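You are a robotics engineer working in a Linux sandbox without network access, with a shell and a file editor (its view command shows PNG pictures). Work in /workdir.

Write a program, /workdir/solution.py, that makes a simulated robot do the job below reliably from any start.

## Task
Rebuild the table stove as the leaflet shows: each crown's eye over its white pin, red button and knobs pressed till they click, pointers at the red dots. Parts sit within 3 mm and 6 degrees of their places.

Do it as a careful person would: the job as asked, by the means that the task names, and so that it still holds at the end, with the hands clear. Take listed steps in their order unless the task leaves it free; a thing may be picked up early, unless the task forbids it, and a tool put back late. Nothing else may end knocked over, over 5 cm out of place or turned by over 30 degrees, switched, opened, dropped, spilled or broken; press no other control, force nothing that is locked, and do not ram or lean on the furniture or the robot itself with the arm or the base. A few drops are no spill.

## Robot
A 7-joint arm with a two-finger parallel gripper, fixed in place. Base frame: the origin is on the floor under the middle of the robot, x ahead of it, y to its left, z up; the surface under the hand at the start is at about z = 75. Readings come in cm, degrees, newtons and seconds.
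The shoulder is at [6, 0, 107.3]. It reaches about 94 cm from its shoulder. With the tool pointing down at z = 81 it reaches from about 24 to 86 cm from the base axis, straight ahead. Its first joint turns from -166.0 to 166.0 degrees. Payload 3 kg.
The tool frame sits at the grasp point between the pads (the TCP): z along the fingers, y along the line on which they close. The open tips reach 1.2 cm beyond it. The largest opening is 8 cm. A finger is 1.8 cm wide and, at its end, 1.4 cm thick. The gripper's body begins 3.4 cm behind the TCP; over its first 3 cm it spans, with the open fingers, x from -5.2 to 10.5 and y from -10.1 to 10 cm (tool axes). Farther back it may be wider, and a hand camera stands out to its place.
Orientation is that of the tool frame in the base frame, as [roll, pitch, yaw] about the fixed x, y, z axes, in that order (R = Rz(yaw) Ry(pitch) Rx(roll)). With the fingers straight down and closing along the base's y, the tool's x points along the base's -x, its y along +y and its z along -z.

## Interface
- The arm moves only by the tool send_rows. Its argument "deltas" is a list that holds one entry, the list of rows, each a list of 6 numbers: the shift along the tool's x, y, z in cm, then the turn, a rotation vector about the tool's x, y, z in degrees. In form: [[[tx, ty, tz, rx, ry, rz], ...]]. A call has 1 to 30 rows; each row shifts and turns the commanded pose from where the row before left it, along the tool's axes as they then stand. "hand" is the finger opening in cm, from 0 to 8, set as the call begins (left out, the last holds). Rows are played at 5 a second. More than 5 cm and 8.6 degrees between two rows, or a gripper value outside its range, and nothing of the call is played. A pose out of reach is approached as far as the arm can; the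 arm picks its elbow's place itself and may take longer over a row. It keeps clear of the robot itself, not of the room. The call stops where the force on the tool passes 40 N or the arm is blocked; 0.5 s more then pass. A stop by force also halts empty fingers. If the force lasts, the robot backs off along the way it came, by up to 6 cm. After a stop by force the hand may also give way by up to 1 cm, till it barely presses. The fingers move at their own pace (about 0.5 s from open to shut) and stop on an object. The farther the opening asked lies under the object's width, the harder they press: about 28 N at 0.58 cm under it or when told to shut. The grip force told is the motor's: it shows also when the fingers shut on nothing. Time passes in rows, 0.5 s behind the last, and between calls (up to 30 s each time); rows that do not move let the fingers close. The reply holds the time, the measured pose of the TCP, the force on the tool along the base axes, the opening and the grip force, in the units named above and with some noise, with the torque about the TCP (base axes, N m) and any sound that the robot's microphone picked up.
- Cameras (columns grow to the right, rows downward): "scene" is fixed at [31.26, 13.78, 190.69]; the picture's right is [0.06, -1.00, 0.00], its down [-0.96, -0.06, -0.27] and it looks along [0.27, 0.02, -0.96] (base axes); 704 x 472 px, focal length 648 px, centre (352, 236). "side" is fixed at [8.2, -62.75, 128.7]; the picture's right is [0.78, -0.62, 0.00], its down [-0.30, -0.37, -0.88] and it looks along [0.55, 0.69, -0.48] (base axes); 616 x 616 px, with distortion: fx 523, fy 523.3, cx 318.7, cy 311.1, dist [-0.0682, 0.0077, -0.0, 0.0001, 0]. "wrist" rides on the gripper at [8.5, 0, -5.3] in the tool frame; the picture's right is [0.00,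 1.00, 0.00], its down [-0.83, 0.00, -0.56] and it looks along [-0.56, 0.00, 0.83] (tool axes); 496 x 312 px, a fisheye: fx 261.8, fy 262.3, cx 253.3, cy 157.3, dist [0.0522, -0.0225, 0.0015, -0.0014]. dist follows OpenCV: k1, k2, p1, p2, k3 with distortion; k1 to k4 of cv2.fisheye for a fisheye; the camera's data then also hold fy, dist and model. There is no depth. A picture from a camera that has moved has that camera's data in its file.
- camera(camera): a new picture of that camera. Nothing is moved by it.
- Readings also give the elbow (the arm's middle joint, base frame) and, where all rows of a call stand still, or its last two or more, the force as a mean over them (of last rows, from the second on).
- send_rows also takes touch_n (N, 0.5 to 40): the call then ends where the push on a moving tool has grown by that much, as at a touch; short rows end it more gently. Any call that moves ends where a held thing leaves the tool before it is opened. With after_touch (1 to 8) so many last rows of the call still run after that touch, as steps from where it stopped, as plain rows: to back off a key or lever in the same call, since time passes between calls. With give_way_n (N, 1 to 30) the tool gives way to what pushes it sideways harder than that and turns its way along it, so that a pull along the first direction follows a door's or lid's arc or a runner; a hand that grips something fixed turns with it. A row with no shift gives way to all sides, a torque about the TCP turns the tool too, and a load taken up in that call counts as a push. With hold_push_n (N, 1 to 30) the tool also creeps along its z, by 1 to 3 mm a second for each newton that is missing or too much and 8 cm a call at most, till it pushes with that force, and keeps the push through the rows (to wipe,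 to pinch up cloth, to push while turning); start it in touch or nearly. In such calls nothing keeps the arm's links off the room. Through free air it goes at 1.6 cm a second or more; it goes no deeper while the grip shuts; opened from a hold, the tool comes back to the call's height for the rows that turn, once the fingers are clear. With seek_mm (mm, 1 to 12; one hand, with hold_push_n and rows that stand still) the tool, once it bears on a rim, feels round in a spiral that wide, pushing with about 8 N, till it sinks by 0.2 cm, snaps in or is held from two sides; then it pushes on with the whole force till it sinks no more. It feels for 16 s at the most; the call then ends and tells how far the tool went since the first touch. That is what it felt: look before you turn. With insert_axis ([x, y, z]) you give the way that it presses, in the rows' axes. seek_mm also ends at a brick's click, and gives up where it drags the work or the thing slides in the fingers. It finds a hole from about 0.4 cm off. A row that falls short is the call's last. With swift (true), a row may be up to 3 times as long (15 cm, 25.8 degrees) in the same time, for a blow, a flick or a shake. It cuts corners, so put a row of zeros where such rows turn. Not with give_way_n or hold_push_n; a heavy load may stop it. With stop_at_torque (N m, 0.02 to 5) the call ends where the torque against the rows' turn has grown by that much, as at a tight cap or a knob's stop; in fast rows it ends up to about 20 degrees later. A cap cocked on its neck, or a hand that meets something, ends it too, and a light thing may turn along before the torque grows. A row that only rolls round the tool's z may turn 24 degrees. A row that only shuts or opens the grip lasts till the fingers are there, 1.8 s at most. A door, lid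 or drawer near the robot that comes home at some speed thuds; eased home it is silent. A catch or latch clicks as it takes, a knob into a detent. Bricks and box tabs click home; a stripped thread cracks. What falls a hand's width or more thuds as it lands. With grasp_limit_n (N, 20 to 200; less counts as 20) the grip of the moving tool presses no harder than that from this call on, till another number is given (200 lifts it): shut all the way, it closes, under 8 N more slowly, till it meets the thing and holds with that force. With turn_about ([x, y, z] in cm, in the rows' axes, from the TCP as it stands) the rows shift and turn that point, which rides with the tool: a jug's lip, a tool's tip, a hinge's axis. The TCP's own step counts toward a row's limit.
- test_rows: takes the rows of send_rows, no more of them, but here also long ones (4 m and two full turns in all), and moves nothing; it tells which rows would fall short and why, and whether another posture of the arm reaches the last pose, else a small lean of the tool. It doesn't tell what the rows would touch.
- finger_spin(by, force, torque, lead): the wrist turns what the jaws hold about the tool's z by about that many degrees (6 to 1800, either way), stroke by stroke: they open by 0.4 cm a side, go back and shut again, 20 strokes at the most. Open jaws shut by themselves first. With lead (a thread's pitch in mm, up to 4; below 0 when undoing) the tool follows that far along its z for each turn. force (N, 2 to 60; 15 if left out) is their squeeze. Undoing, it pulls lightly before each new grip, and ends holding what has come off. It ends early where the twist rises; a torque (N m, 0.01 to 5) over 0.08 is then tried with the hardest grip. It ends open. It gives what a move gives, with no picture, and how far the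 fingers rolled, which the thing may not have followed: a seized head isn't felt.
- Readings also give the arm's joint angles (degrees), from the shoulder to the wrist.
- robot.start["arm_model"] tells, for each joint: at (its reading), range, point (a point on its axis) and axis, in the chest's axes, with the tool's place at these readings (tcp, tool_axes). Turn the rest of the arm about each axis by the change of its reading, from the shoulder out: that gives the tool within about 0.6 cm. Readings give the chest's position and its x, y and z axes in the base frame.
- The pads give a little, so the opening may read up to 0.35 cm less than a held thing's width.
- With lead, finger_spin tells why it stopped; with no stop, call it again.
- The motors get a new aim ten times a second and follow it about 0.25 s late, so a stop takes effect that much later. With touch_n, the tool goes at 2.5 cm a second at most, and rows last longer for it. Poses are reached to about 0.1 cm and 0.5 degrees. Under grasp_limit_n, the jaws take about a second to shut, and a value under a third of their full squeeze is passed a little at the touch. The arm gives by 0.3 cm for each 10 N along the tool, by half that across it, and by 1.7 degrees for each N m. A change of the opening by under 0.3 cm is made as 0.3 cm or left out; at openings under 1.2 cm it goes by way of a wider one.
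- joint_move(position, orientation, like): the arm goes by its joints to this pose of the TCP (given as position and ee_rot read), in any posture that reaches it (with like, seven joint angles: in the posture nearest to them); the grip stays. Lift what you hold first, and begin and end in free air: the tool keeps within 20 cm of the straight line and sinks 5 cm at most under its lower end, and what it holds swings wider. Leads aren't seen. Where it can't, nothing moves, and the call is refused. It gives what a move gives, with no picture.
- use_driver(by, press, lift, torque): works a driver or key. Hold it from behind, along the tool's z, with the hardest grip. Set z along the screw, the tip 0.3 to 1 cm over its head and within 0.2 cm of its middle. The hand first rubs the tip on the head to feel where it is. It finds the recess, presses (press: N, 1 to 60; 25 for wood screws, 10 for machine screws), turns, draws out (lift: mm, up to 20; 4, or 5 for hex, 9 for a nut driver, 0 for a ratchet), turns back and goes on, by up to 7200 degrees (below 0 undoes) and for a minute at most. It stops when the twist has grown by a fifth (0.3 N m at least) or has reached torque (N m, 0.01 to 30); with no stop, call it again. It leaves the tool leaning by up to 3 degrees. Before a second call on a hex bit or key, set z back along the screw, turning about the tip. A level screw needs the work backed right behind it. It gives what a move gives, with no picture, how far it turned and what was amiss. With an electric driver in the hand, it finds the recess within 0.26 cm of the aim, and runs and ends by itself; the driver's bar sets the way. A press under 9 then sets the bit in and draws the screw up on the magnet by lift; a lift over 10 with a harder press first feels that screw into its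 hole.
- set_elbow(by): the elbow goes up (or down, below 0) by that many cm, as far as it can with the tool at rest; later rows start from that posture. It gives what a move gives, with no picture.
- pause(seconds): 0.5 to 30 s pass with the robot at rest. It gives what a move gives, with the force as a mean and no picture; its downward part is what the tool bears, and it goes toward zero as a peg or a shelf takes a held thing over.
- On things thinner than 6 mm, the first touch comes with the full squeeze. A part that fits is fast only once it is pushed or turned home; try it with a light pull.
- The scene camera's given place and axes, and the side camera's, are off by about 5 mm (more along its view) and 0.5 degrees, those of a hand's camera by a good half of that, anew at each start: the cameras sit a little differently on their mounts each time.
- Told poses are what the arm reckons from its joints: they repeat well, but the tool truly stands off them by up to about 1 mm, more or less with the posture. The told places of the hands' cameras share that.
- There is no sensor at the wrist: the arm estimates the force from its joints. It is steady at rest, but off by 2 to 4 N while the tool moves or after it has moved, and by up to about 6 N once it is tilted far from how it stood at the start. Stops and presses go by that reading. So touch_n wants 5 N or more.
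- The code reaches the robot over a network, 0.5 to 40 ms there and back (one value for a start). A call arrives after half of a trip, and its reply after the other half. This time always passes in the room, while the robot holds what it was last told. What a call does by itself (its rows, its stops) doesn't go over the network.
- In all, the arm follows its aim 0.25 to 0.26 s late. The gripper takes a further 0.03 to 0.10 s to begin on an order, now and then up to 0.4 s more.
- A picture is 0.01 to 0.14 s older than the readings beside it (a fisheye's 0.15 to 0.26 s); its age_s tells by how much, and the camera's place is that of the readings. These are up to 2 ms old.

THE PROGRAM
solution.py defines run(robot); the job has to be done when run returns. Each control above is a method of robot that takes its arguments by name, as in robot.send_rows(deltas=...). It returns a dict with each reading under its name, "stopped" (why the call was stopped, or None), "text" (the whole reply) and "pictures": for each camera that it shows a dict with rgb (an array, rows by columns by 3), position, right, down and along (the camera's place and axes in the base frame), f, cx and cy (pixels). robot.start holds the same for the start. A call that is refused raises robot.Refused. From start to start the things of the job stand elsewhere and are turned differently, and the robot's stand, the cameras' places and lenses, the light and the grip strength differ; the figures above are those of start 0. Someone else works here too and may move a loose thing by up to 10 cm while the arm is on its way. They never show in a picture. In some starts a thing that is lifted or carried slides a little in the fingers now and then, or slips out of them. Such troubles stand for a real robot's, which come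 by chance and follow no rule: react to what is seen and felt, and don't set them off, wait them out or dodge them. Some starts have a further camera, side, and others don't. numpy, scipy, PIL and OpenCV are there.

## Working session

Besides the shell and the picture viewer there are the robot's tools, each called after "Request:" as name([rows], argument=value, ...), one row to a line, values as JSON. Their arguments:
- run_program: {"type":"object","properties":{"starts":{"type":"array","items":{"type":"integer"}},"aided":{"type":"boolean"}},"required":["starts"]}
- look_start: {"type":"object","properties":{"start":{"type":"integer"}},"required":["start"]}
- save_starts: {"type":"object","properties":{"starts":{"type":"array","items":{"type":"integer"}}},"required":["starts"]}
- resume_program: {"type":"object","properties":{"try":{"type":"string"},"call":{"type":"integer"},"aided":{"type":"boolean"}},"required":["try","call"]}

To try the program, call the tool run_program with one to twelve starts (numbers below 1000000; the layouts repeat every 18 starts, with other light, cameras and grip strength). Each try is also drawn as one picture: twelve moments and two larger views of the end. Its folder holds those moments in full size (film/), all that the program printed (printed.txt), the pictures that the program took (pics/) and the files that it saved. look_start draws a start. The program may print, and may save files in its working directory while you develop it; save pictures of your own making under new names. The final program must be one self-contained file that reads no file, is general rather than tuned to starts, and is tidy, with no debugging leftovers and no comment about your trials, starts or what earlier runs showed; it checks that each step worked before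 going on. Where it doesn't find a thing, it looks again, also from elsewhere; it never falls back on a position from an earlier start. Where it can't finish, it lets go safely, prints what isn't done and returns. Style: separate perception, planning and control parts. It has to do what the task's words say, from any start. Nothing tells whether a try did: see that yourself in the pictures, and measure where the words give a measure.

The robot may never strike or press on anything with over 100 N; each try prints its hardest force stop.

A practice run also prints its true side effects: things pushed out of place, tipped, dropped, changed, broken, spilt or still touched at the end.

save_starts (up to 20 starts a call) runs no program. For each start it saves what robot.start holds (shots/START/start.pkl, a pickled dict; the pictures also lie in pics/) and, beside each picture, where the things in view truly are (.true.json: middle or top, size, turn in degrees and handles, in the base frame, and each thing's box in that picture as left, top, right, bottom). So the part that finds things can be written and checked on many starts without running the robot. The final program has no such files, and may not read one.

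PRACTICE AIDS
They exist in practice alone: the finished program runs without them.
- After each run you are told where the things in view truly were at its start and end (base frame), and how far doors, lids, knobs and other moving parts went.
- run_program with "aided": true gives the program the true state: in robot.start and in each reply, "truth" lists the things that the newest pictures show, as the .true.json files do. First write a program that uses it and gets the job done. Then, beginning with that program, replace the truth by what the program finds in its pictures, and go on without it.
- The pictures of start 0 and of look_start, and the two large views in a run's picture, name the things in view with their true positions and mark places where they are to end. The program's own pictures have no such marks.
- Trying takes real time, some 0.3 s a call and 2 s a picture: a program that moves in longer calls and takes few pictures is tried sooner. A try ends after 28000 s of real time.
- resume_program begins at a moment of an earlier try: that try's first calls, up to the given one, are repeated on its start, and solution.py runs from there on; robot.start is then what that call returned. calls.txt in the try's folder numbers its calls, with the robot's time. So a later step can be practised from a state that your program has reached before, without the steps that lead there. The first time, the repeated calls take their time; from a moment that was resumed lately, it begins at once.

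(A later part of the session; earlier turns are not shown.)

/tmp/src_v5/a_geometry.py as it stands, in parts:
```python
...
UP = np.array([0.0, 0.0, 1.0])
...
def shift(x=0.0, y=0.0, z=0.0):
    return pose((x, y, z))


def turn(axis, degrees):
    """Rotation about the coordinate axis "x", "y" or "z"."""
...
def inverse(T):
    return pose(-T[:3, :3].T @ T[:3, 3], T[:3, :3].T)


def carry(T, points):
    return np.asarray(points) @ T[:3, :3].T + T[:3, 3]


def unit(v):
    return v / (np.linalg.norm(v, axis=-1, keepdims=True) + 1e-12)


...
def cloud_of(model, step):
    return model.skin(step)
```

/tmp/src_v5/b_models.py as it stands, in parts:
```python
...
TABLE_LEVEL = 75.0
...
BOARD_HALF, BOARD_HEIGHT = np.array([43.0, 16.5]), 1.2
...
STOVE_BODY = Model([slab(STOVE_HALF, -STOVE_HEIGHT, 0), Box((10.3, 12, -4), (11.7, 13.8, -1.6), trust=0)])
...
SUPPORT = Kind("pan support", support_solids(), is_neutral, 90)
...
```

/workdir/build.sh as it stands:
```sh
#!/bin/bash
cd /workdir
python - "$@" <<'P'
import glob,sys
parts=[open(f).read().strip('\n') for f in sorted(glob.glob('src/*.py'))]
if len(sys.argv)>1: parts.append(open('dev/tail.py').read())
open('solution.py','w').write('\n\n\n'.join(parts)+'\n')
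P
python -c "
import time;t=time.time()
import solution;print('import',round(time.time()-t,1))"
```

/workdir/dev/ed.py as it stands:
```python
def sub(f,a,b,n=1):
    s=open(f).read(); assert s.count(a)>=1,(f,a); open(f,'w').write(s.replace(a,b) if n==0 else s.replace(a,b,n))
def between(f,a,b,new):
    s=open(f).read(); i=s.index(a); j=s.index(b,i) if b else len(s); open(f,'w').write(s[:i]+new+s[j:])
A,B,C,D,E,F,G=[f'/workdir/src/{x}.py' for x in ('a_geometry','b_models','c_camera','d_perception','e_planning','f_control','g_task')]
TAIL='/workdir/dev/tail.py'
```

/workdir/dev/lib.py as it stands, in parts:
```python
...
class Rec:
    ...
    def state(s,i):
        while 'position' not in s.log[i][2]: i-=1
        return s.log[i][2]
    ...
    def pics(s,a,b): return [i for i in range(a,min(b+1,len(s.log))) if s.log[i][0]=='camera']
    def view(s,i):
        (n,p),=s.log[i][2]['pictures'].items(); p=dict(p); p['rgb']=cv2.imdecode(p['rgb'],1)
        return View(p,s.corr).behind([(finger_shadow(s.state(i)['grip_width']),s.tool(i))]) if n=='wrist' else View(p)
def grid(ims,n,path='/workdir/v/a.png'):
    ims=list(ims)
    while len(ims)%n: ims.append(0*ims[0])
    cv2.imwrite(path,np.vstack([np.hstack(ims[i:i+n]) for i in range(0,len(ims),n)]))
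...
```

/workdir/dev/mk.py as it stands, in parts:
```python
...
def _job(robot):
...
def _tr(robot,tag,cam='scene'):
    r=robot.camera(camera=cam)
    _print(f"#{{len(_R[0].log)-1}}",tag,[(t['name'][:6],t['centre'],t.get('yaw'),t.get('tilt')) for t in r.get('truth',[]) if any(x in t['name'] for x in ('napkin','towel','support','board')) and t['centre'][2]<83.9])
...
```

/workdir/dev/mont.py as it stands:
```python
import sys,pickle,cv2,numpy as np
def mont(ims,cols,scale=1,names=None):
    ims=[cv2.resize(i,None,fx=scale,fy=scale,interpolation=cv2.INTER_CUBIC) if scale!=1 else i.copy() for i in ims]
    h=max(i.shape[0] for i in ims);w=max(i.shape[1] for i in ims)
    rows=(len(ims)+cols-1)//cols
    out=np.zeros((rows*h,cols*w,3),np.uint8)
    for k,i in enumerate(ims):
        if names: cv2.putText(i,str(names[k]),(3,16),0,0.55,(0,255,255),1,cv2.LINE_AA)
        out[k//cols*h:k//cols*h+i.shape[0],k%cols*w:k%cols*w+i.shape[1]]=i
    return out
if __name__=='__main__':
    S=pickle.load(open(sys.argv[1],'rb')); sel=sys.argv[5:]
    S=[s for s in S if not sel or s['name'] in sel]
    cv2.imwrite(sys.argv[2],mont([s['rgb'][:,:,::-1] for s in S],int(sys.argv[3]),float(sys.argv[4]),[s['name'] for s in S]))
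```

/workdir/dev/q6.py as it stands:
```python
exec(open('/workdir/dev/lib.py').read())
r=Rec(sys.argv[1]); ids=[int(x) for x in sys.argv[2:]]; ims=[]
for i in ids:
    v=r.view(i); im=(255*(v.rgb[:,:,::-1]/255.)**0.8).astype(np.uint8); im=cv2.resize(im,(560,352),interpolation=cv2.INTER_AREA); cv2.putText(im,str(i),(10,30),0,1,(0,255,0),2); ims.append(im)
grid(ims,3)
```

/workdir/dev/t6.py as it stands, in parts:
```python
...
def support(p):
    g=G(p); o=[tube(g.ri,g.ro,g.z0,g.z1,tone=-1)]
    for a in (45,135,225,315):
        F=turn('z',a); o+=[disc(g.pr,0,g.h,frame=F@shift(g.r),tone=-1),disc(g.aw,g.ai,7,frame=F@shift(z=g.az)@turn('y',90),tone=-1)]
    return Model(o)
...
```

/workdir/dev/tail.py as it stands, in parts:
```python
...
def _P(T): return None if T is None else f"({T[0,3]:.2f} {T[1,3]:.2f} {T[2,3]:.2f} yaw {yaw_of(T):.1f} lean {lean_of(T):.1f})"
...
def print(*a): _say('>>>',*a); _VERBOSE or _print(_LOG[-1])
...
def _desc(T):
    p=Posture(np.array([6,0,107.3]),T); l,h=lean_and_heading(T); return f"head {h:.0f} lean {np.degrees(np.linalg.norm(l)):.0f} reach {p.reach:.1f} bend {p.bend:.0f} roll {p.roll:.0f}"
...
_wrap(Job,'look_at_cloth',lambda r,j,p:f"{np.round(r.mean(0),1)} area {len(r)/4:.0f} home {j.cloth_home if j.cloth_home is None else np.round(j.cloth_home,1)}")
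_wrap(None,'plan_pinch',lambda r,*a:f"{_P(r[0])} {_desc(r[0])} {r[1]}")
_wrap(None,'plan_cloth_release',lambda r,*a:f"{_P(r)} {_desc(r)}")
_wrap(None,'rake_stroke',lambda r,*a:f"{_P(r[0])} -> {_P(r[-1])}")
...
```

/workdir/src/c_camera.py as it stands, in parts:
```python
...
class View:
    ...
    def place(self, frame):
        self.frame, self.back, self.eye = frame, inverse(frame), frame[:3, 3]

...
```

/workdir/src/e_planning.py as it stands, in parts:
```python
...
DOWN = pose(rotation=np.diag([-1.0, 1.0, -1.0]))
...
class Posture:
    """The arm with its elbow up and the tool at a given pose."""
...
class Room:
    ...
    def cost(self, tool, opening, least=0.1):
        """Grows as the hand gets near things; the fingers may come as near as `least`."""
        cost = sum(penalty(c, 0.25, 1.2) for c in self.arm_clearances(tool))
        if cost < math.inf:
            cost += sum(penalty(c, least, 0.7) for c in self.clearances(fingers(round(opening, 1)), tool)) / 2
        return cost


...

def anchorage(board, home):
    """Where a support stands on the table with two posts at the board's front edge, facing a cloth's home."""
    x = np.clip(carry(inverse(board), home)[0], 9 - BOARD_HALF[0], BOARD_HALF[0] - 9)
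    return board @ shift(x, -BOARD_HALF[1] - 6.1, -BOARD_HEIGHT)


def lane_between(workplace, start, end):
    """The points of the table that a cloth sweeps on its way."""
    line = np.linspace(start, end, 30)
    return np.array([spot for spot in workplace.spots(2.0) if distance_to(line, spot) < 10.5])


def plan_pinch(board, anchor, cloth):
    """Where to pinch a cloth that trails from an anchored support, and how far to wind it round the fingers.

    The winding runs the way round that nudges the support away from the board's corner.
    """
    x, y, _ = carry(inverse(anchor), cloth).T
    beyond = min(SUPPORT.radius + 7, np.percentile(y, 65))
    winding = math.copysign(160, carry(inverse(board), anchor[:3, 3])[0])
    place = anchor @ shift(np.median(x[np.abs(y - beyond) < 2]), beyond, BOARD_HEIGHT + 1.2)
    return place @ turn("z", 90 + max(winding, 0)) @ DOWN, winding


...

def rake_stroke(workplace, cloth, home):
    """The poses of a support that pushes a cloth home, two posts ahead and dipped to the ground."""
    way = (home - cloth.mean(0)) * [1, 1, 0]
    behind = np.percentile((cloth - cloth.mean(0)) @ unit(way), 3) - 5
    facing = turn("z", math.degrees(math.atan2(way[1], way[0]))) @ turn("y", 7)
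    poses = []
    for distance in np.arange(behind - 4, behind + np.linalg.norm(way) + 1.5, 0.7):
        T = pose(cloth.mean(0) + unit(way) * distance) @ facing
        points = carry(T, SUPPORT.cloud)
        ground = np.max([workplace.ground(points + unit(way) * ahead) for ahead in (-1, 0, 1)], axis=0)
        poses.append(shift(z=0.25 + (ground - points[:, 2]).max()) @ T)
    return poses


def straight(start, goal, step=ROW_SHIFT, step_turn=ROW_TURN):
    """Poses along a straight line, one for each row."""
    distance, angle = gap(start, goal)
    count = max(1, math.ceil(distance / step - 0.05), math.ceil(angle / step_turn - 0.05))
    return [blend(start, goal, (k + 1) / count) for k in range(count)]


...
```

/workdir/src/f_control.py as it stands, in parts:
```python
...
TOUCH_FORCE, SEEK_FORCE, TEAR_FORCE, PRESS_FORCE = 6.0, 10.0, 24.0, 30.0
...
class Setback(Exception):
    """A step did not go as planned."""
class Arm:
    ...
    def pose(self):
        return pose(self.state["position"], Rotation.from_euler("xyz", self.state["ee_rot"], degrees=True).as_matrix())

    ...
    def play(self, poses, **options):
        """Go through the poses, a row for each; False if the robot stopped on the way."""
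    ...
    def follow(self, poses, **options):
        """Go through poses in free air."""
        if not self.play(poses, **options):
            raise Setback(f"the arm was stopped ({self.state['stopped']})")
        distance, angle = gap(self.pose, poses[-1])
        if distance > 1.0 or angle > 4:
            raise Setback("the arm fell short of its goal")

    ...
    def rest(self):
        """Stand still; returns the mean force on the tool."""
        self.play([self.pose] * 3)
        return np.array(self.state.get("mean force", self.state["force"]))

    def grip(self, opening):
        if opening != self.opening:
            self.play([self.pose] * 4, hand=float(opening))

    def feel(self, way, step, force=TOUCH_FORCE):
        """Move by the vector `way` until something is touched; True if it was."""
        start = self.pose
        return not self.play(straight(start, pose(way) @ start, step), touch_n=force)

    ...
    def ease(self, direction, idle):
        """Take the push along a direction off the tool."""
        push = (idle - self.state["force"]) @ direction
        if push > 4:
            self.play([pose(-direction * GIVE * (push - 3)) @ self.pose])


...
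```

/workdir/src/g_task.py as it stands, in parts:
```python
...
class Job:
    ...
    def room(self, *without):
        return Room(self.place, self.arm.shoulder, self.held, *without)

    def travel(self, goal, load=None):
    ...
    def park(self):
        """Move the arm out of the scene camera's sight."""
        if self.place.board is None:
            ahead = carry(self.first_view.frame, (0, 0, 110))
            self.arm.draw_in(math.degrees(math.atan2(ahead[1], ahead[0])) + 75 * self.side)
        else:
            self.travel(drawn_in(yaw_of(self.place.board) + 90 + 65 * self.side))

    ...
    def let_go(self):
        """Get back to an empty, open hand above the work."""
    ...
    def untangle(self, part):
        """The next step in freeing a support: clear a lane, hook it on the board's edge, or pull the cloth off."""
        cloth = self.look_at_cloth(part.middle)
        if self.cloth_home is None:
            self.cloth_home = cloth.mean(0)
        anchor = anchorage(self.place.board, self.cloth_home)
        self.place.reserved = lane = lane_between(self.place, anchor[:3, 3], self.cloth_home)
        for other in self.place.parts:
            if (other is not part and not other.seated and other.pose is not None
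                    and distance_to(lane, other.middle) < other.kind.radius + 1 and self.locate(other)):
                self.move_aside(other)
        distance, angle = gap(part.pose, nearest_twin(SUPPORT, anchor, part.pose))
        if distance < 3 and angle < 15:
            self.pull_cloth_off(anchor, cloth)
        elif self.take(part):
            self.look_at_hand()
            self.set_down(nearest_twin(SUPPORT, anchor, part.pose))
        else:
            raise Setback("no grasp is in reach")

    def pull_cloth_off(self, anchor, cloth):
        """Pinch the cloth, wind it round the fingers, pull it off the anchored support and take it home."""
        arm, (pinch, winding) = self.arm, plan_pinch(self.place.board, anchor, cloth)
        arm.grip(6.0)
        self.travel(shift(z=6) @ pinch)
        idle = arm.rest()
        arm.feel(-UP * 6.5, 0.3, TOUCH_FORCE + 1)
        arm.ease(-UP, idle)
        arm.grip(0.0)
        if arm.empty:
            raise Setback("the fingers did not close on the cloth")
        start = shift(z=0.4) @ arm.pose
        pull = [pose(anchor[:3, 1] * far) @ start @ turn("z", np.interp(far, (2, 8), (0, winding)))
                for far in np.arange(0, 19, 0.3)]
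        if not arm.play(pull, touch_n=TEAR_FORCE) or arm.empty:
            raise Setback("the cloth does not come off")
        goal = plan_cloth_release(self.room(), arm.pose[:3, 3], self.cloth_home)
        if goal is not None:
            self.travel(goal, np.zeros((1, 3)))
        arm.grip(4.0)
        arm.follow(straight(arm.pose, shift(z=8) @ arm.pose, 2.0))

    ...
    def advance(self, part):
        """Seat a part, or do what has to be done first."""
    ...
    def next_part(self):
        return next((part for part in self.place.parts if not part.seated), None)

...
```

View /workdir/v/a.png

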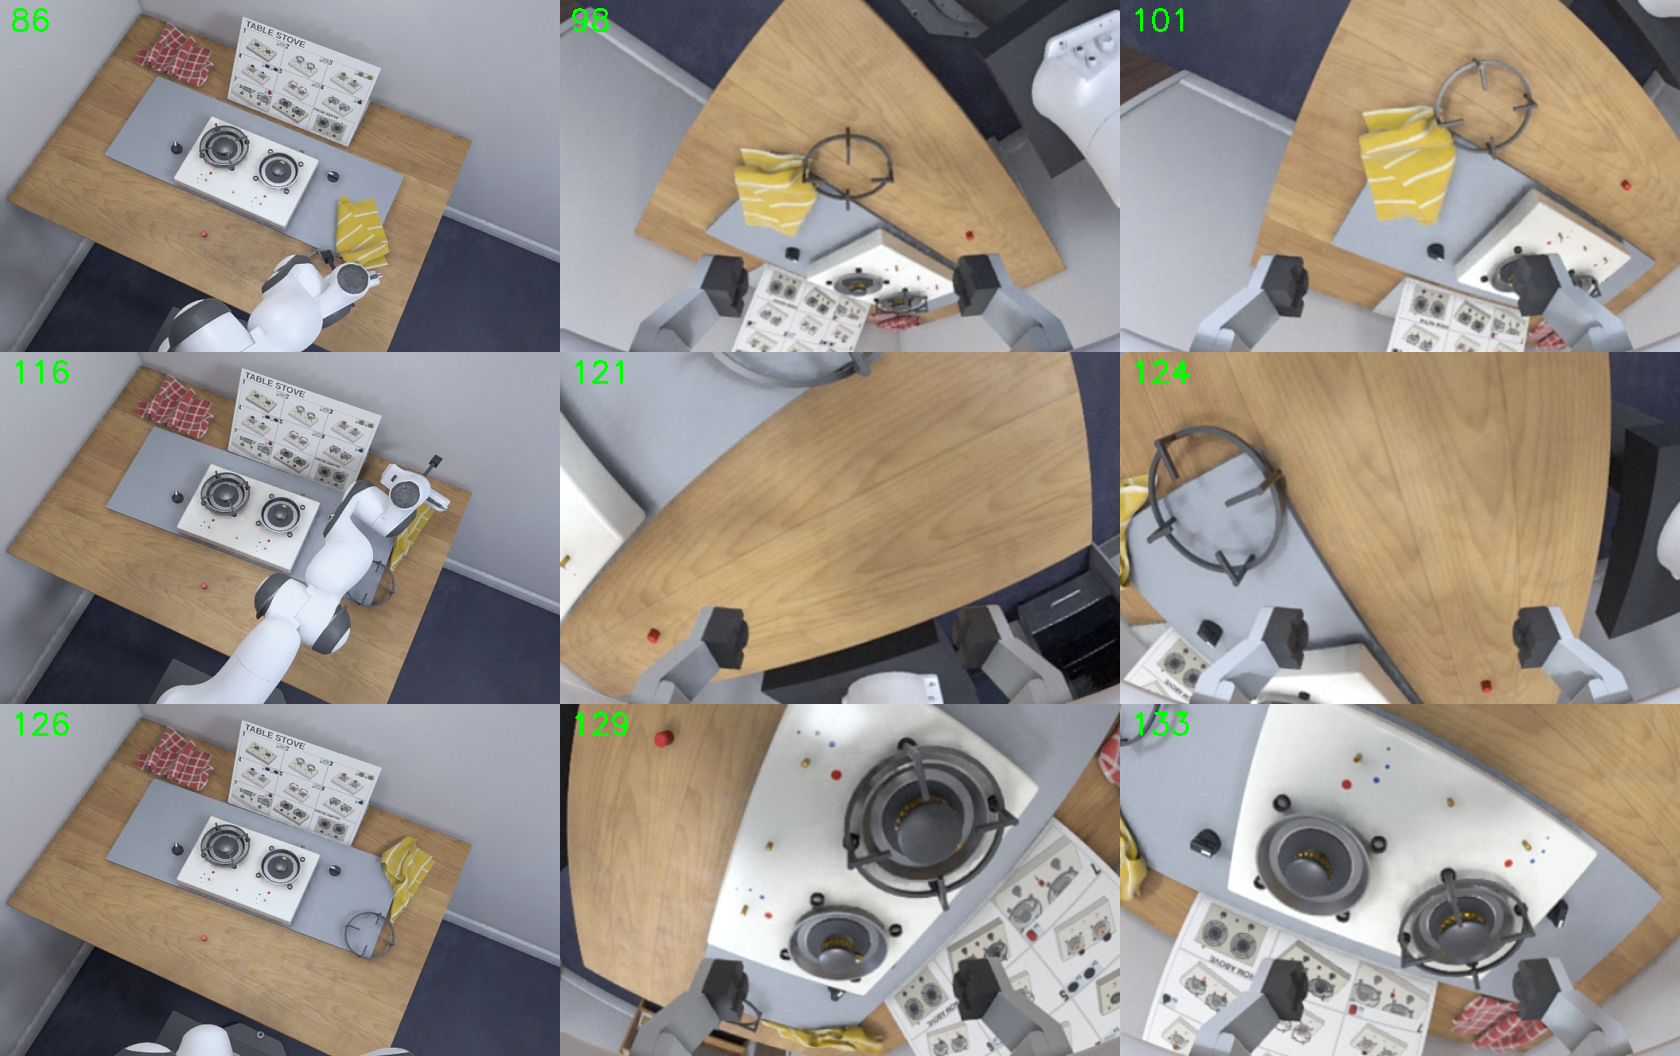

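```bash
cd /workdir && export OMP_NUM_THREADS=1 OPENBLAS_NUM_THREADS=1 && cat > dev/x4.py <<'P'
def _pull(self, anchor, cloth):
    robot=self.arm.robot
    arm, (pinch, winding) = self.arm, plan_pinch(self.place.board, anchor, cloth)
    arm.grip(6.0)
    self.travel(shift(z=6) @ pinch)
    idle = arm.rest()
    arm.feel(-UP * 6.5, 0.3, TOUCH_FORCE + 1)
    arm.ease(-UP, idle)
    arm.grip(0.0); _tr(robot,f'shut {arm.width}','wrist')
    start = shift(z=0.4) @ arm.pose; idle=arm.rest()
    pull = [pose(anchor[:3, 1] * far) @ start @ turn("z", np.interp(far, (2, 8), (0, winding))) for far in np.arange(0, 19, 0.3)]
    for k in range(0,len(pull),5):
        arm.play(pull[k:k+5],touch_n=24); _tr(robot,f'{(k+4)*0.3:.1f} w{arm.width} {np.round(arm.state["force"]-idle,1)} {arm.state["stopped"]}','wrist' if k<20 else 'side' if 'side' in _cams else 'scene')
    raise KeyError
Job.pull_cloth_off=_pull
_cams=[]
def _run(robot):
    try: robot.camera(camera='side'); _cams.append('side')
    except Exception: pass
    j=_job(robot); part=j.next_part(); _tr(robot,'start')
    for n in range(8):
        if not part.on_cloth and j.cloth_home is None and n: break
        try: j.advance(part)
        except Setback as e: print(e); j.let_go()
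        except KeyError: break
        _tr(robot,f'step {n}')
P
python dev/mk.py dev/x4.py 029_start15@269 029_start2@386 029_start7@253
```

```text
(no output)
```

Request:
resume_program(try="029_start15", call=269, aided=true)

```text
start 15: the program ran to its end; ended at 586 s after 141 calls; force stops 0; side effects: linen napkin was pushed out of place; linen napkin is still touched; picture: runs/035_start15/film.png
truly, at the start (base frame, cm): cream table stove middle [62.7, 21.0, 80.0], turned -90.0 degrees; steel drip ring middle [56.5, 56.0, 76.9], turned -90.0 degrees; large brass crown middle [77.4, 44.4, 77.2], turned -115.0 degrees; large black burner lid middle [68.2, 44.6, 76.9], turned -90.0 degrees; round pan support middle [73.5, 56.2, 78.5], turned -100.0 degrees; steel drip ring middle [48.5, -18.9, 76.6], turned -17.0 degrees; small brass crown middle [77.4, -2.4, 77.2], turned -65.0 degrees; small black burner lid middle [68.2, -2.6, 76.9], turned -90.0 degrees; round pan support middle [77.8, -22.6, 78.0], turned -68.0 degrees; black stove knob middle [60.5, 44.6, 77.4], turned -60.0 degrees; black stove knob middle [61.5, -9.2, 77.4], turned 6.0 degrees; red spark button middle [53.5, -4.9, 77.1], turned -132.0 degrees; grey stove board middle [65.7, 21.0, 75.6], turned -90.0 degrees
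truly, at the end (base frame, cm): cream table stove middle [62.8, 21.0, 80.0], turned -90.0 degrees; steel drip ring middle [65.2, 29.8, 82.4], turned -161.0 degrees; large brass crown middle [65.6, 29.8, 83.2], turned -90.0 degrees; large black burner lid middle [65.1, 29.8, 84.3], turned -85.0 degrees; round pan support middle [65.1, 29.8, 84.0], turned 0.0 degrees; steel drip ring middle [65.2, 12.2, 82.4], turned 18.0 degrees; small brass crown middle [65.6, 12.2, 83.2], turned -90.0 degrees; small black burner lid middle [65.0, 12.1, 84.3], turned -141.0 degrees; round pan support middle [55.7, -18.7, 78.0], turned -43.0 degrees; black stove knob middle [60.5, 44.6, 77.4], turned -60.0 degrees; black stove knob middle [72.3, -2.6, 77.4], turned 0.0 degrees; red spark button middle [39.2, 23.9, 75.9], turned -47.0 degrees; yellow napkin middle [75.0, -17.7, 77.0], its own corners [[63.9, -26.1, 75.1], [82.4, -27.1, 75.1], [87.4, -20.6, 75.1], [71.2, -20.4, 77.3]], 32% lying open; table stove leaflet middle [93.9, 18.5, 88.3], turned -90.0 degrees; grey stove board middle [65.8, 21.0, 75.6], turned -90.0 degrees
78.0], -68.0, 7), ('grey s', [65.7, 21.0, 75.6], -90.0, 0)]
#90 step 0 [('round ', [43.1, -13.1, 77.4], -91.0, 1), ('yellow', [57.2, -17.0, 77.0], None, None)]
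#114 shut 0.21 [('round ', [43.1, -13.1, 77.4], -91.0, 1), ('yellow', [57.4, -16.7, 76.8], None, None), ('grey s', [65.7, 21.0, 75.6], -90.0, 0)]
#117 1.2 w0.21 [-1.4 -0.7 -1.3] None [('round ', [43.1, -13.1, 77.4], -91.0, 1), ('yellow', [57.7, -16.7, 76.8], None, None), ('grey s', [65.7, 21.0, 75.6], -90.0, 0)]
#119 2.7 w0.21 [-5.2  2.7  0.7] None [('round ', [43.7, -13.5, 77.5], -92.0, 2), ('yellow', [58.2, -16.9, 76.8], None, None), ('grey s', [65.7, 21.0, 75.6], -90.0, 0)]
#121 4.2 w0.21 [-0.3 -1.1  1.6] None [('round ', [46.8, -16.2, 78.0], -61.0, 8), ('yellow', [60.2, -16.7, 76.9], None, None), ('grey s', [65.7, 21.0, 75.6], -90.0, 0)]
#123 5.7 w0.21 [-2.7 -1.6  1.6] None [('round ', [49.0, -18.3, 78.0], -42.0, 6), ('yellow', [61.6, -16.8, 77.1], None, None), ('grey s', [65.7, 21.0, 75.6], -90.0, 0)]
#125 7.2 w0.21 [-0.  -2.6 -0.2] None [('round ', [53.8, -19.3, 78.0], -39.0, 7), ('yellow', [64.9, -17.3, 77.3], None, None), ('grey s', [65.7, 21.0, 75.6], -90.0, 0)]
#127 8.7 w0.21 [-0.8 -0.8  0. ] None [('round ', [54.6, -19.0, 78.0], -40.0, 7), ('yellow', [66.1, -17.7, 77.3], None, None), ('grey s', [65.7, 21.0, 75.6], -90.0, 0)]
#129 10.2 w0.21 [-2.3  1.1  1.3] None [('round ', [55.6, -18.8, 78.0], -42.0, 7), ('yellow', [67.4, -17.8, 77.3], None, None), ('grey s', [65.7, 21.0, 75.6], -90.0, 0)]
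#131 11.7 w0.23 [-5.6 -1.2  1. ] None [('round ', [55.6, -19.1, 78.0], -46.0, 7), ('yellow', [68.5, -17.9, 77.2], None, None), ('grey s', [65.7, 21.0, 75.6], -90.0, 0)]
#133 13.2 w0.21 [-2.5 -1.6 -1.3] None [('round ', [55.6, -18.6, 78.0], -41.0, 7), ('yellow', [70.2, -17.7, 77.1], None, None), ('grey s', [65.7, 21.0, 75.6], -90.0, 0)]
#135 14.7 w0.21 [-2.7 -0.8 -0.4] None [('round ', [55.6, -18.6, 78.0], -41.0, 7), ('yellow', [71.2, -17.6, 77.1], None, None), ('grey s', [65.7, 21.0, 75.6], -90.0, 0)]
#137 16.2 w0.21 [-13.5  -1.9   2.8] None [('round ', [55.7, -18.6, 78.0], -41.0, 7), ('yellow', [72.0, -17.8, 77.1], None, None), ('grey s', [65.8, 21.0, 75.6], -90.0, 0)]
#139 17.7 w0.21 [-1.4 -1.6  0.9] None [('round ', [55.7, -18.7, 78.0], -43.0, 7), ('yellow', [74.4, -17.6, 77.0], None, None), ('grey s', [65.8, 21.0, 75.6], -90.0, 0)]
#141 19.2 w0.21 [-0.7 -0.3 -0.7] None [('round ', [55.7, -18.7, 78.0], -43.0, 7), ('yellow', [75.0, -17.7, 77.0], None, None), ('grey s', [65.8, 21.0, 75.6], -90.0, 0)]
```

```bash
cd /workdir && export OMP_NUM_THREADS=1 OPENBLAS_NUM_THREADS=1 && python dev/q6.py 035_start15 114 119 121 123 125 131 135 137 139
```

```text
(no output)
```

View /workdir/v/a.png

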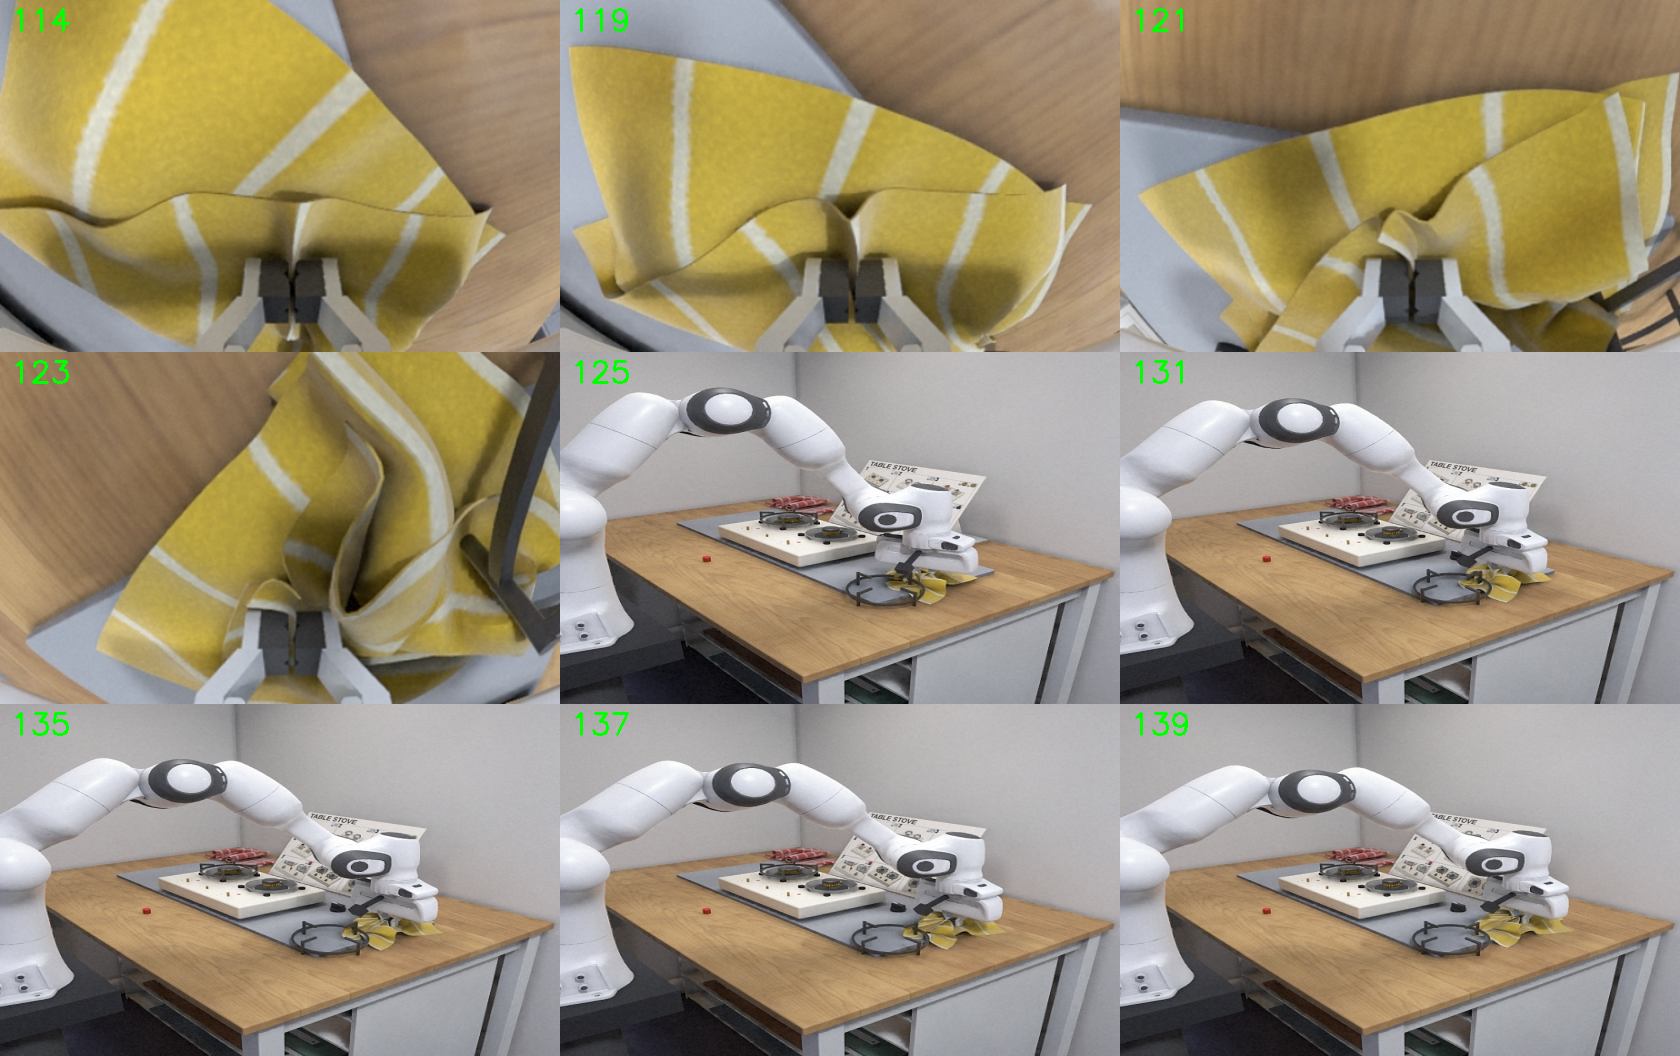

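```bash
cd /workdir && export OMP_NUM_THREADS=1 OPENBLAS_NUM_THREADS=1 && python - <<'P'
exec(open('/workdir/dev/ed.py').read())
between(E,'def anchorage(','def lane_between','''def anchorage(workplace, home):
    """A support's pose beside the stove, facing a cloth's home, with its rear posts hooked on the board's edge."""
    back = inverse(workplace.board)
    side = np.sign(carry(back, home)[0])
    stove_end = (side * carry(back @ workplace.stove, cloud_of(STOVE_BODY, 3.0))[:, 0]).max()
    x = side * min(stove_end + 11.5, BOARD_HALF[0] - 8)
    return workplace.board @ shift(x, 3.9 - BOARD_HALF[1], -BOARD_HEIGHT / 2) @ turn("x", 7)


''')
between(E,'def plan_pinch(','def rake_stroke','''def plan_pinch(board, support, cloth):
    """Where to pinch a cloth that trails from an anchored support."""
    back = inverse(board)
    (x, y, _), centre = carry(back, cloth).T, carry(back, support)
    beyond = min(centre[1] + SUPPORT.radius + 6, np.percentile(y, 65))
    return board @ shift(np.median(x[np.abs(y - beyond) < 2]), beyond, 1.2) @ turn("z", 90) @ DOWN


def reaching_out(room, point, heading):
    """The tool at a point with its camera on the far side, leaning outwards no more than it must."""
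    for lean in range(0, 61, 6):
        tool = pose(point) @ turn("z", heading) @ turn("y", lean) @ DOWN
        if Posture(room.shoulder, tool).cost + room.cost(tool, 4.0, -1) < math.inf:
            return tool
    return None


def plan_cloth_release(room, start, home):
    """The tool's pose, on the way from a start to a cloth's home, that is nearest to that home."""
    for x, y, _ in np.linspace(home + 1.5 * unit(home - start), start, 40):
        bearing = math.degrees(math.atan2(y - room.shoulder[1], x - room.shoulder[0]))
        if (tool := reaching_out(room, (x, y, TABLE_LEVEL + 4.5), bearing + 180)) is not None:
            return tool
    return None


''')
sub(G,'anchor = anchorage(self.place.board, self.cloth_home)','anchor = anchorage(self.place, self.cloth_home)')
sub(G,'self.pull_cloth_off(anchor, cloth)','self.pull_cloth_off(part, cloth)')
between(G,'    def pull_cloth_off(','        goal = plan_cloth_release','''    def pull_cloth_off(self, part, cloth):
        """Pinch the cloth, wind it round the fingers, tug it off the anchored support and take it home."""
        arm, away = self.arm, self.place.board[:3, 1]
        arm.grip(6.0)
        self.travel(shift(z=6) @ plan_pinch(self.place.board, part.middle, cloth))
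        idle = arm.rest()
        arm.feel(-UP * 6.5, 0.3, TOUCH_FORCE + 1)
        arm.ease(-UP, idle)
        arm.grip(0.0)
        if arm.empty:
            raise Setback("the fingers did not close on the cloth")
        start = shift(z=0.4) @ arm.pose
        arm.follow([start @ turn("z", -angle) for angle in range(0, 171, 8)], touch_n=TEAR_FORCE)
        end = reaching_out(self.room(), arm.pose[:3, 3] + 13 * away + 0.5 * UP, arm.heading)
        if end is None or not arm.play(straight(arm.pose, end, 7.0, 20.0), swift=True) or arm.empty:
            raise Setback("the cloth does not come off")
''')
between(E,'def rake_stroke','def straight(','''def rake_stroke(workplace, cloth, home):
    """The poses of a support that pushes a cloth home, two posts ahead and dipped to the ground."""
    way = (home - cloth.mean(0)) * [1, 1, 0]
    along = (cloth - home) @ unit(way)
    facing = turn("z", math.degrees(math.atan2(way[1], way[0]))) @ turn("y", 7)
    poses = []
    for front in np.arange(np.percentile(along, 2) - 3, 0, 0.7):
        T = pose(home + unit(way) * (front - 5.3)) @ facing
        points = carry(T, SUPPORT.cloud)
        ground = np.max([workplace.ground(points + unit(way) * ahead) for ahead in (-1, 0, 1)], axis=0)
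        poses.append(shift(z=0.25 + (ground - points[:, 2]).max()) @ T)
        if np.maximum(along, front + 5).mean() > 0:
            break
    return poses


''')
sub(TAIL,'''f"{_P(r[0])} {_desc(r[0])} {r[1]}")''','''f"{_P(r)} {_desc(r)}")''')
P
cat > dev/x3.py <<'P'
_play0=Arm.play
def _play(a,poses,**o):
    if o.get('swift'): _tr(a.robot,f'before tug {_desc(a.pose)} -> {_desc(poses[-1])}')
    r=_play0(a,poses,**o)
    if o.get('swift'): _tr(a.robot,f'after tug {r} {a.width} {a.state["force"]}'); _tr(a.robot,'','wrist')
    return r
Arm.play=_play
def _run(robot):
    j=_job(robot); part=j.next_part(); _tr(robot,'start')
    for n in range(8):
        if not part.on_cloth and j.cloth_home is None and n: break
        try: j.advance(part)
        except Setback as e: print(e); j.let_go()
        _tr(robot,f'step {n}')
    j.park(); _tr(robot,'end')
P
python dev/mk.py dev/x3.py 029_start15@269 029_start2@386 029_start7@253
```

```text
(no output)
```

Request:
resume_program(try="029_start7", call=253, aided=true)

```text
start 7: the program ran to its end; ended at 951 s after 320 calls; force stops 0; side effects: none; picture: runs/036_start7/film.png
truly, at the start (base frame, cm): cream table stove middle [55.6, 9.8, 79.5], turned -93.0 degrees; steel drip ring middle [56.5, 46.0, 76.9], turned -90.0 degrees; large brass crown middle [77.4, 34.4, 77.2], turned -115.0 degrees; large black burner lid middle [68.2, 34.6, 76.9], turned -90.0 degrees; round pan support middle [79.6, 50.6, 78.0], turned -122.0 degrees; steel drip ring middle [56.9, -25.7, 76.9], turned 89.0 degrees; small brass crown middle [77.4, -12.4, 77.2], turned -65.0 degrees; small black burner lid middle [68.2, -12.6, 76.9], turned -90.0 degrees; round pan support middle [75.3, -28.6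, 78.0], turned -81.0 degrees; black stove knob middle [60.5, 34.6, 77.4], turned -60.0 degrees; black stove knob middle [49.7, -12.6, 77.4], turned 176.0 degrees; red spark button middle [47.5, -20.3, 75.9], turned 180.0 degrees
truly, at the end (base frame, cm): cream table stove middle [56.5, 9.7, 79.5], turned -93.0 degrees; steel drip ring middle [59.1, 18.4, 82.1], turned 167.0 degrees; large brass crown middle [59.6, 18.3, 83.0], turned -93.0 degrees; large black burner lid middle [59.0, 18.4, 84.0], turned -8.0 degrees; round pan support middle [97.8, 43.1, 77.4], turned -27.0 degrees; steel drip ring middle [58.2, 0.8, 82.1], turned 170.0 degrees; small brass crown middle [58.7, 0.8, 83.0], turned -92.0 degrees; small black burner lid middle [58.1, 0.8, 84.0], turned -27.0 degrees; round pan support middle [46.1, 41.6, 78.0], turned -149.0 degrees; black stove knob middle [36.3, 55.8, 76.2], turned 0.0 degrees; black stove knob middle [50.5, -12.1, 77.4], turned 174.0 degrees; red spark button middle [47.5, -20.3, 75.9], turned 180.0 degrees
, ('round ', [75.3, -28.6, 78.0], -81.0, 7), ('red te', [61.0, 47.4, 77.2], None, None), ('grey s', [65.7, 11.0, 75.6], -90.0, 0)]
#82 t523 >>> the arm was stopped (stopped in row 22: the force on the tool changed by as much as was asked; the commanded pose now lies on the row's line, as far along as the tool got)
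#85 step 1 [('round ', [53.9, 40.0, 78.0], -91.0, 7), ('round ', [75.3, -28.6, 78.0], -81.0, 7), ('red te', [61.6, 46.4, 78.8], None, None), ('grey s', [65.9, 11.0, 75.6], -90.0, 0)]
#106 t569 >>> the cloth does not come off
#109 step 2 [('round ', [53.9, 40.0, 78.0], -91.0, 7), ('round ', [75.3, -28.6, 78.0], -81.0, 7), ('red te', [63.2, 45.7, 77.6], None, None), ('grey s', [65.9, 11.0, 75.6], -90.0, 0)]
#130 t610 >>> the cloth does not come off
#133 step 3 [('round ', [55.0, 40.1, 78.1], -91.0, 7), ('round ', [75.4, -28.7, 78.0], -82.0, 7), ('red te', [63.6, 46.4, 79.1], None, None), ('grey s', [66.6, 11.0, 75.6], -91.0, 0)]
#154 t654 >>> the cloth does not come off
#157 step 4 [('round ', [56.8, 39.7, 78.0], -94.0, 7), ('round ', [75.4, -29.2, 78.0], -84.0, 7), ('red te', [65.6, 45.6, 78.8], None, None), ('grey s', [67.7, 10.7, 75.6], -93.0, 0)]
#192 step 5 [('round ', [53.3, 39.7, 78.1], -89.0, 7), ('round ', [75.4, -29.2, 78.0], -84.0, 7), ('red te', [61.7, 45.3, 77.6], None, None), ('grey s', [67.7, 10.7, 75.6], -93.0, 0)]
#214 before tug head 165 lean 2 reach 66.0 bend 51 roll -126 -> head 165 lean 36 reach 70.4 bend 41 roll -100 [('round ', [57.4, 38.4, 78.6], -97.0, 4), ('round ', [75.4, -29.2, 78.0], -84.0, 7), ('red te', [62.4, 44.5, 78.0], None, None), ('grey s', [67.7, 10.7, 75.6], -93.0, 0)]
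#216 after tug True 0.61 [-3.3, -0.8, 1.3] [('round ', [82.5, 37.3, 79.1], -19.0, 10), ('round ', [75.4, -29.2, 78.0], -84.0, 7), ('red te', [78.0, 43.9, 78.2], None, None), ('grey s', [67.7, 10.7, 75.6], -93.0, 0)]
#217  [('round ', [82.5, 37.3, 79.1], -19.0, 10), ('round ', [75.4, -29.2, 78.0], -84.0, 7), ('red te', [78.0, 43.9, 78.2], None, None), ('grey s', [67.7, 10.7, 75.6], -93.0, 0)]
#223 step 6 [('round ', [89.3, 39.9, 78.1], -1.0, 8), ('round ', [75.4, -29.2, 78.0], -84.0, 7), ('red te', [82.5, 46.3, 77.9], None, None), ('grey s', [67.7, 10.7, 75.6], -93.0, 0)]
#318 step 7 [('round ', [97.8, 43.1, 77.4], -27.0, 0), ('round ', [46.1, 41.6, 78.0], -149.0, 5), ('red te', [92.2, 51.4, 76.7], None, None), ('grey s', [67.7, 10.7, 75.6], -93.0, 0)]
#320 end [('round ', [97.8, 43.1, 77.4], -27.0, 0), ('round ', [46.1, 41.6, 78.0], -149.0, 5)]
```

```bash
cd /workdir && export OMP_NUM_THREADS=1 OPENBLAS_NUM_THREADS=1 && grep -v "  fit in\|  identify\|  refit\|turn in\|is_home" runs/036_start7/log.txt | cut -c1-190 | sed -n 1,60p; python - <<'P'
exec(open('/workdir/dev/lib.py').read())
r=Rec('036_start7'); print(r.pics(50,225))
for i,(n,k,o) in enumerate(r.log):
    if 75<i<220 and n=='send_rows' and (k.get('hand')==0 or k.get('touch_n')==24): print(i,o['grip_width'],o['force'],o['position'],o['joint angles'][6])
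P
```

```text
#8 t402 examine left pan support at [79.7 51.1 77.1] -> True (79.41 50.47 75.75 yaw 57.8 lean 7.1)
#14 t413 look_at_cloth [91.1 52.9 76.7] area 346 home None
#23 t422 examine left knob at [60.5 34.7 76.6] -> True (60.49 34.71 76.22 yaw -60.4 lean 0.1)
#23 t422 plan_grasp left knob cost 0.0 [0.00 0.00 2.75 | 0.0 0.0 90.0] head 30 lean 0 reach 56.3 bend 36 roll 3
#34 t439 plan_set_down (36.25 55.68 75.00 yaw 0.0 lean 0.0) head 90 lean 0 reach 55.3 bend 33 roll -29
#40 t451 plan_grasp left pan support cost 1.0 [4.74 4.74 4.16 | -11.8 28.4 43.9] head -166 lean 25 reach 69.0 bend 36 roll -138
#53 t468 find_in_hand score 0.76 change [-0.02 0.04 0.02 | -0.1 -0.2 0.2] width 0.67
#58 t480    ! stopped in row 16: the force on the tool changed by as much  None [47.82, 35.35, 79.3] [-2.2, -0.8, -1.1] 0.67 
#60 t483 advance ==== left pan support False
#69 t492 examine left pan support at [53.  40.1 78.2] -> True (53.02 40.15 75.75 yaw 0.2 lean 7.2)
#75 t499 look_at_cloth [61.9 48.7 76.7] area 386 home [91.1 52.9 76.7]
#76 t501 plan_pinch (64.27 47.02 77.37 yaw 92.0 lean 180.0) head 0 lean 0 reach 66.7 bend 50 roll 39
#80 t512    ! stopped in row 22: the force on the tool changed by as much  None [64.29, 47.09, 77.79] [-2.1, -3.0, 3.7] 6.0 
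#82 t523    ! stopped in row 22: the force on the tool changed by as much  None [63.38, 47.39, 78.67] [-5.7, -1.8, 4.8] 0.49 
#82 t523 >>> the arm was stopped (stopped in row 22: the force on the tool changed by as much as was asked; the commanded pose now lies on the row's line, as far along as the tool got)
#93 t536 examine left pan support at [52.8 40.2 77.8] -> True (54.11 40.12 75.70 yaw -0.8 lean 7.0)
#99 t547 look_at_cloth [64.2 47.  76.7] area 310 home [91.1 52.9 76.7]
#100 t548 plan_pinch (66.77 46.02 77.37 yaw 92.0 lean 180.0) head 0 lean 0 reach 68.1 bend 53 roll 37
#104 t558    ! stopped in row 19: the force on the tool changed by as much  None [66.8, 46.02, 78.64] [0.8, -1.4, -0.5] 5.97 
#106 t569 >>> the cloth does not come off
#117 t582 examine left pan support at [53.9 40.1 77.7] -> True (54.17 40.11 75.74 yaw -0.5 lean 7.2)
#123 t590 look_at_cloth [64.  47.6 76.7] area 321 home [91.1 52.9 76.7]
#124 t592 plan_pinch (66.70 46.05 77.37 yaw 25.1 lean 180.0) head -0 lean 0 reach 68.0 bend 53 roll 37
#128 t603    ! stopped in row 21: the force on the tool changed by as much  None [66.71, 46.17, 77.86] [-1.4, -1.9, 3.5] 5.99 
#130 t610 >>> the cloth does not come off
#141 t624 examine left pan support at [53.9 40.1 77.7] -> True (55.23 40.17 75.74 yaw -1.7 lean 7.1)
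#147 t635 look_at_cloth [65.4 47.1 76.7] area 334 home [91.1 52.9 76.7]
#148 t636 plan_pinch (67.70 45.55 77.37 yaw 25.1 lean 180.0) head -0 lean 0 reach 68.5 bend 54 roll 37
#152 t646    ! stopped in row 22: the force on the tool changed by as much  None [67.8, 45.57, 77.89] [-1.2, -2.0, 2.1] 6.0 
#154 t654 >>> the cloth does not come off
#165 t667 examine left pan support at [55.  40.2 77.7] -> True (57.00 39.75 75.75 yaw -4.6 lean 7.1)
#171 t677 look_at_cloth [66.8 46.1 76.7] area 317 home [91.1 52.9 76.7]
#171 t677 plan_grasp left pan support cost 0.0 [4.63 4.63 3.95 | 0.0 0.0 45.0] head 40 lean 7 reach 60.7 bend 37 roll 5
#183 t693 find_in_hand score 0.28 change [-0.07 -0.18 -0.38 | -2.6 3.9 -2.7] width 0.95
#188 t706    ! stopped in row 15: the force on the tool changed by as much  None [57.87, 44.56, 81.04] [-1.4, -2.8, 2.6] 0.97 
#191 t710 advance ==== left pan support False
#200 t719 examine left pan support at [53.5 40.  78.2] -> True (53.62 39.85 75.87 yaw 1.1 lean 7.5)
#206 t726 look_at_cloth [62.  46.7 76.7] area 370 home [91.1 52.9 76.7]
#207 t727 plan_pinch (64.70 45.56 77.37 yaw 25.1 lean 180.0) head -0 lean 0 reach 66.2 bend 49 roll 38
#211 t738    ! stopped in row 21: the force on the tool changed by as much  None [64.72, 45.57, 77.89] [-0.7, -2.0, 1.8] 6.0 
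#217 t750 plan_cloth_release (80.24 47.42 79.50 yaw -147.4 lean 144.0) head -147 lean 36 reach 70.7 bend 19 roll -180
#222 t758 advance ==== left pan support False
#230 t767 draw_in 39 [41.9, -29.0, 2.8, 140.2, 1.4, 68.6, -143.1]
#233 t770 examine left pan support at [53.4 39.8 77.9] -> False (53.62 39.85 75.87 yaw 1.1 lean 7.5)
#235 t782 take_stock left pan support (89.31 40.45 74.92 yaw -0.7 lean 7.9); right pan support (75.37 -28.78 75.48 yaw 5.7 lean 7.6); left knob (36.19 56.11 75.00 yaw -2.3 lean 0.1); right k
#235 t782 candidates left pan support [[75.4, -29.0, 77.5], [89.6, 40.4, 76.9], [81.9, 42.3, 78.2]]
#241 t801 examine left pan support at [ 75.4 -29.   77.5] -> True (75.47 -28.79 75.71 yaw 5.8 lean 7.2)
#247 t810 look_at_cloth [82.2 45.6 76.7] area 274 home [91.1 52.9 76.7]
#247 t810 rake_stroke (67.60 33.59 81.68 yaw 39.5 lean 7.0) -> (83.27 46.50 77.09 yaw 39.5 lean 7.0)
#253 t820 examine left pan support at [ 75.5 -29.   77.7] -> True (75.46 -28.81 75.71 yaw 5.8 lean 7.1)
#253 t820 plan_grasp left pan support NONE
#253 t820 plan_grasp left pan support cost 1.4 [4.75 4.75 4.17 | -14.1 34.1 43.5] head 139 lean 31 reach 64.1 bend 18 roll -155
#265 t841 find_in_hand score 0.82 change [0.12 0.03 -0.18 | 1.6 4.1 -2.0] width 0.65
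#270 t865 plan_set_down (60.42 38.13 76.20 yaw 60.0 lean 0.0) head 108 lean 40 reach 67.7 bend 80 roll -45
#282 t885 look_at_cloth [88.4 48.5 76.7] area 282 home [91.1 52.9 76.7]
#282 t885 rake_stroke (78.14 31.11 77.09 yaw 59.4 lean 7.0) -> (85.63 43.75 77.09 yaw 59.4 lean 7.0)
#288 t892 examine left pan support at [60.4 38.2 78.2] -> True (60.92 38.51 76.33 yaw 64.6 lean 0.2)
#288 t892 plan_grasp left pan support cost 1.4 [4.75 4.75 4.17 | -14.1 34.1 43.5] head 110 lean 36 reach 66.8 bend 74 roll -46
#300 t908 find_in_hand score 0.83 change [-0.00 0.03 0.02 | 0.1 -0.2 -0.1] width 0.67
#304 t922    ! stopped in row 18: the force on the tool changed by as much  None [77.31, 39.68, 81.88] [-2.8, -2.8, -0.5] 0.67 
[53, 61, 66, 69, 72, 75, 85, 90, 93, 96, 99, 109, 114, 117, 120, 123, 133, 138, 141, 144, 147, 157, 162, 165, 168, 171, 176, 183, 192, 197, 200, 203, 206, 214, 216, 217, 223]
81 0.8 [-0.3, -0.5, 8.2] [64.35, 47.1, 78.19] 34.3
82 0.49 [-5.7, -1.8, 4.8] [63.38, 47.39, 78.67] -110.1
105 0.4 [0.0, -0.7, 3.7] [66.76, 46.03, 78.73] 38.8
106 0.46 [-10.8, -0.9, 3.0] [66.42, 46.13, 79.13] -117.5
129 0.68 [-2.2, -3.2, 8.3] [66.72, 46.14, 78.2] 42.0
130 0.59 [-16.1, -2.0, 9.3] [66.17, 46.36, 78.45] -114.0
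153 0.38 [-0.7, -0.6, 3.4] [67.75, 45.51, 77.95] 42.2
154 0.44 [-12.1, 0.0, 6.5] [67.4, 45.81, 78.41] -116.0
180 0.97 [-1.0, -3.3, 6.4] [61.53, 44.05, 80.35] 16.0
212 0.65 [-1.8, -2.0, 4.8] [64.69, 45.66, 78.02] 45.4
213 0.87 [-17.2, -2.2, 9.6] [64.1, 45.77, 78.61] -107.9
```

```bash
cd /workdir && export OMP_NUM_THREADS=1 OPENBLAS_NUM_THREADS=1 && python - <<'P'
exec(open('/workdir/dev/lib.py').read())
r=Rec('036_start7'); ims=[]
for i in (5,8,53,66,69,114,117,197,200):
    v=r.view(i) if r.log[i][0]=='camera' else None
    if v is None: print(i,'no'); continue
    im=(255*(v.rgb[:,:,::-1]/255.)**0.7).astype(np.uint8); im=cv2.resize(im,(620,390),interpolation=cv2.INTER_CUBIC); cv2.putText(im,str(i),(10,30),0,1,(0,255,0),2); ims.append(im)
grid(ims,3)
P
```

```text
(no output)
```

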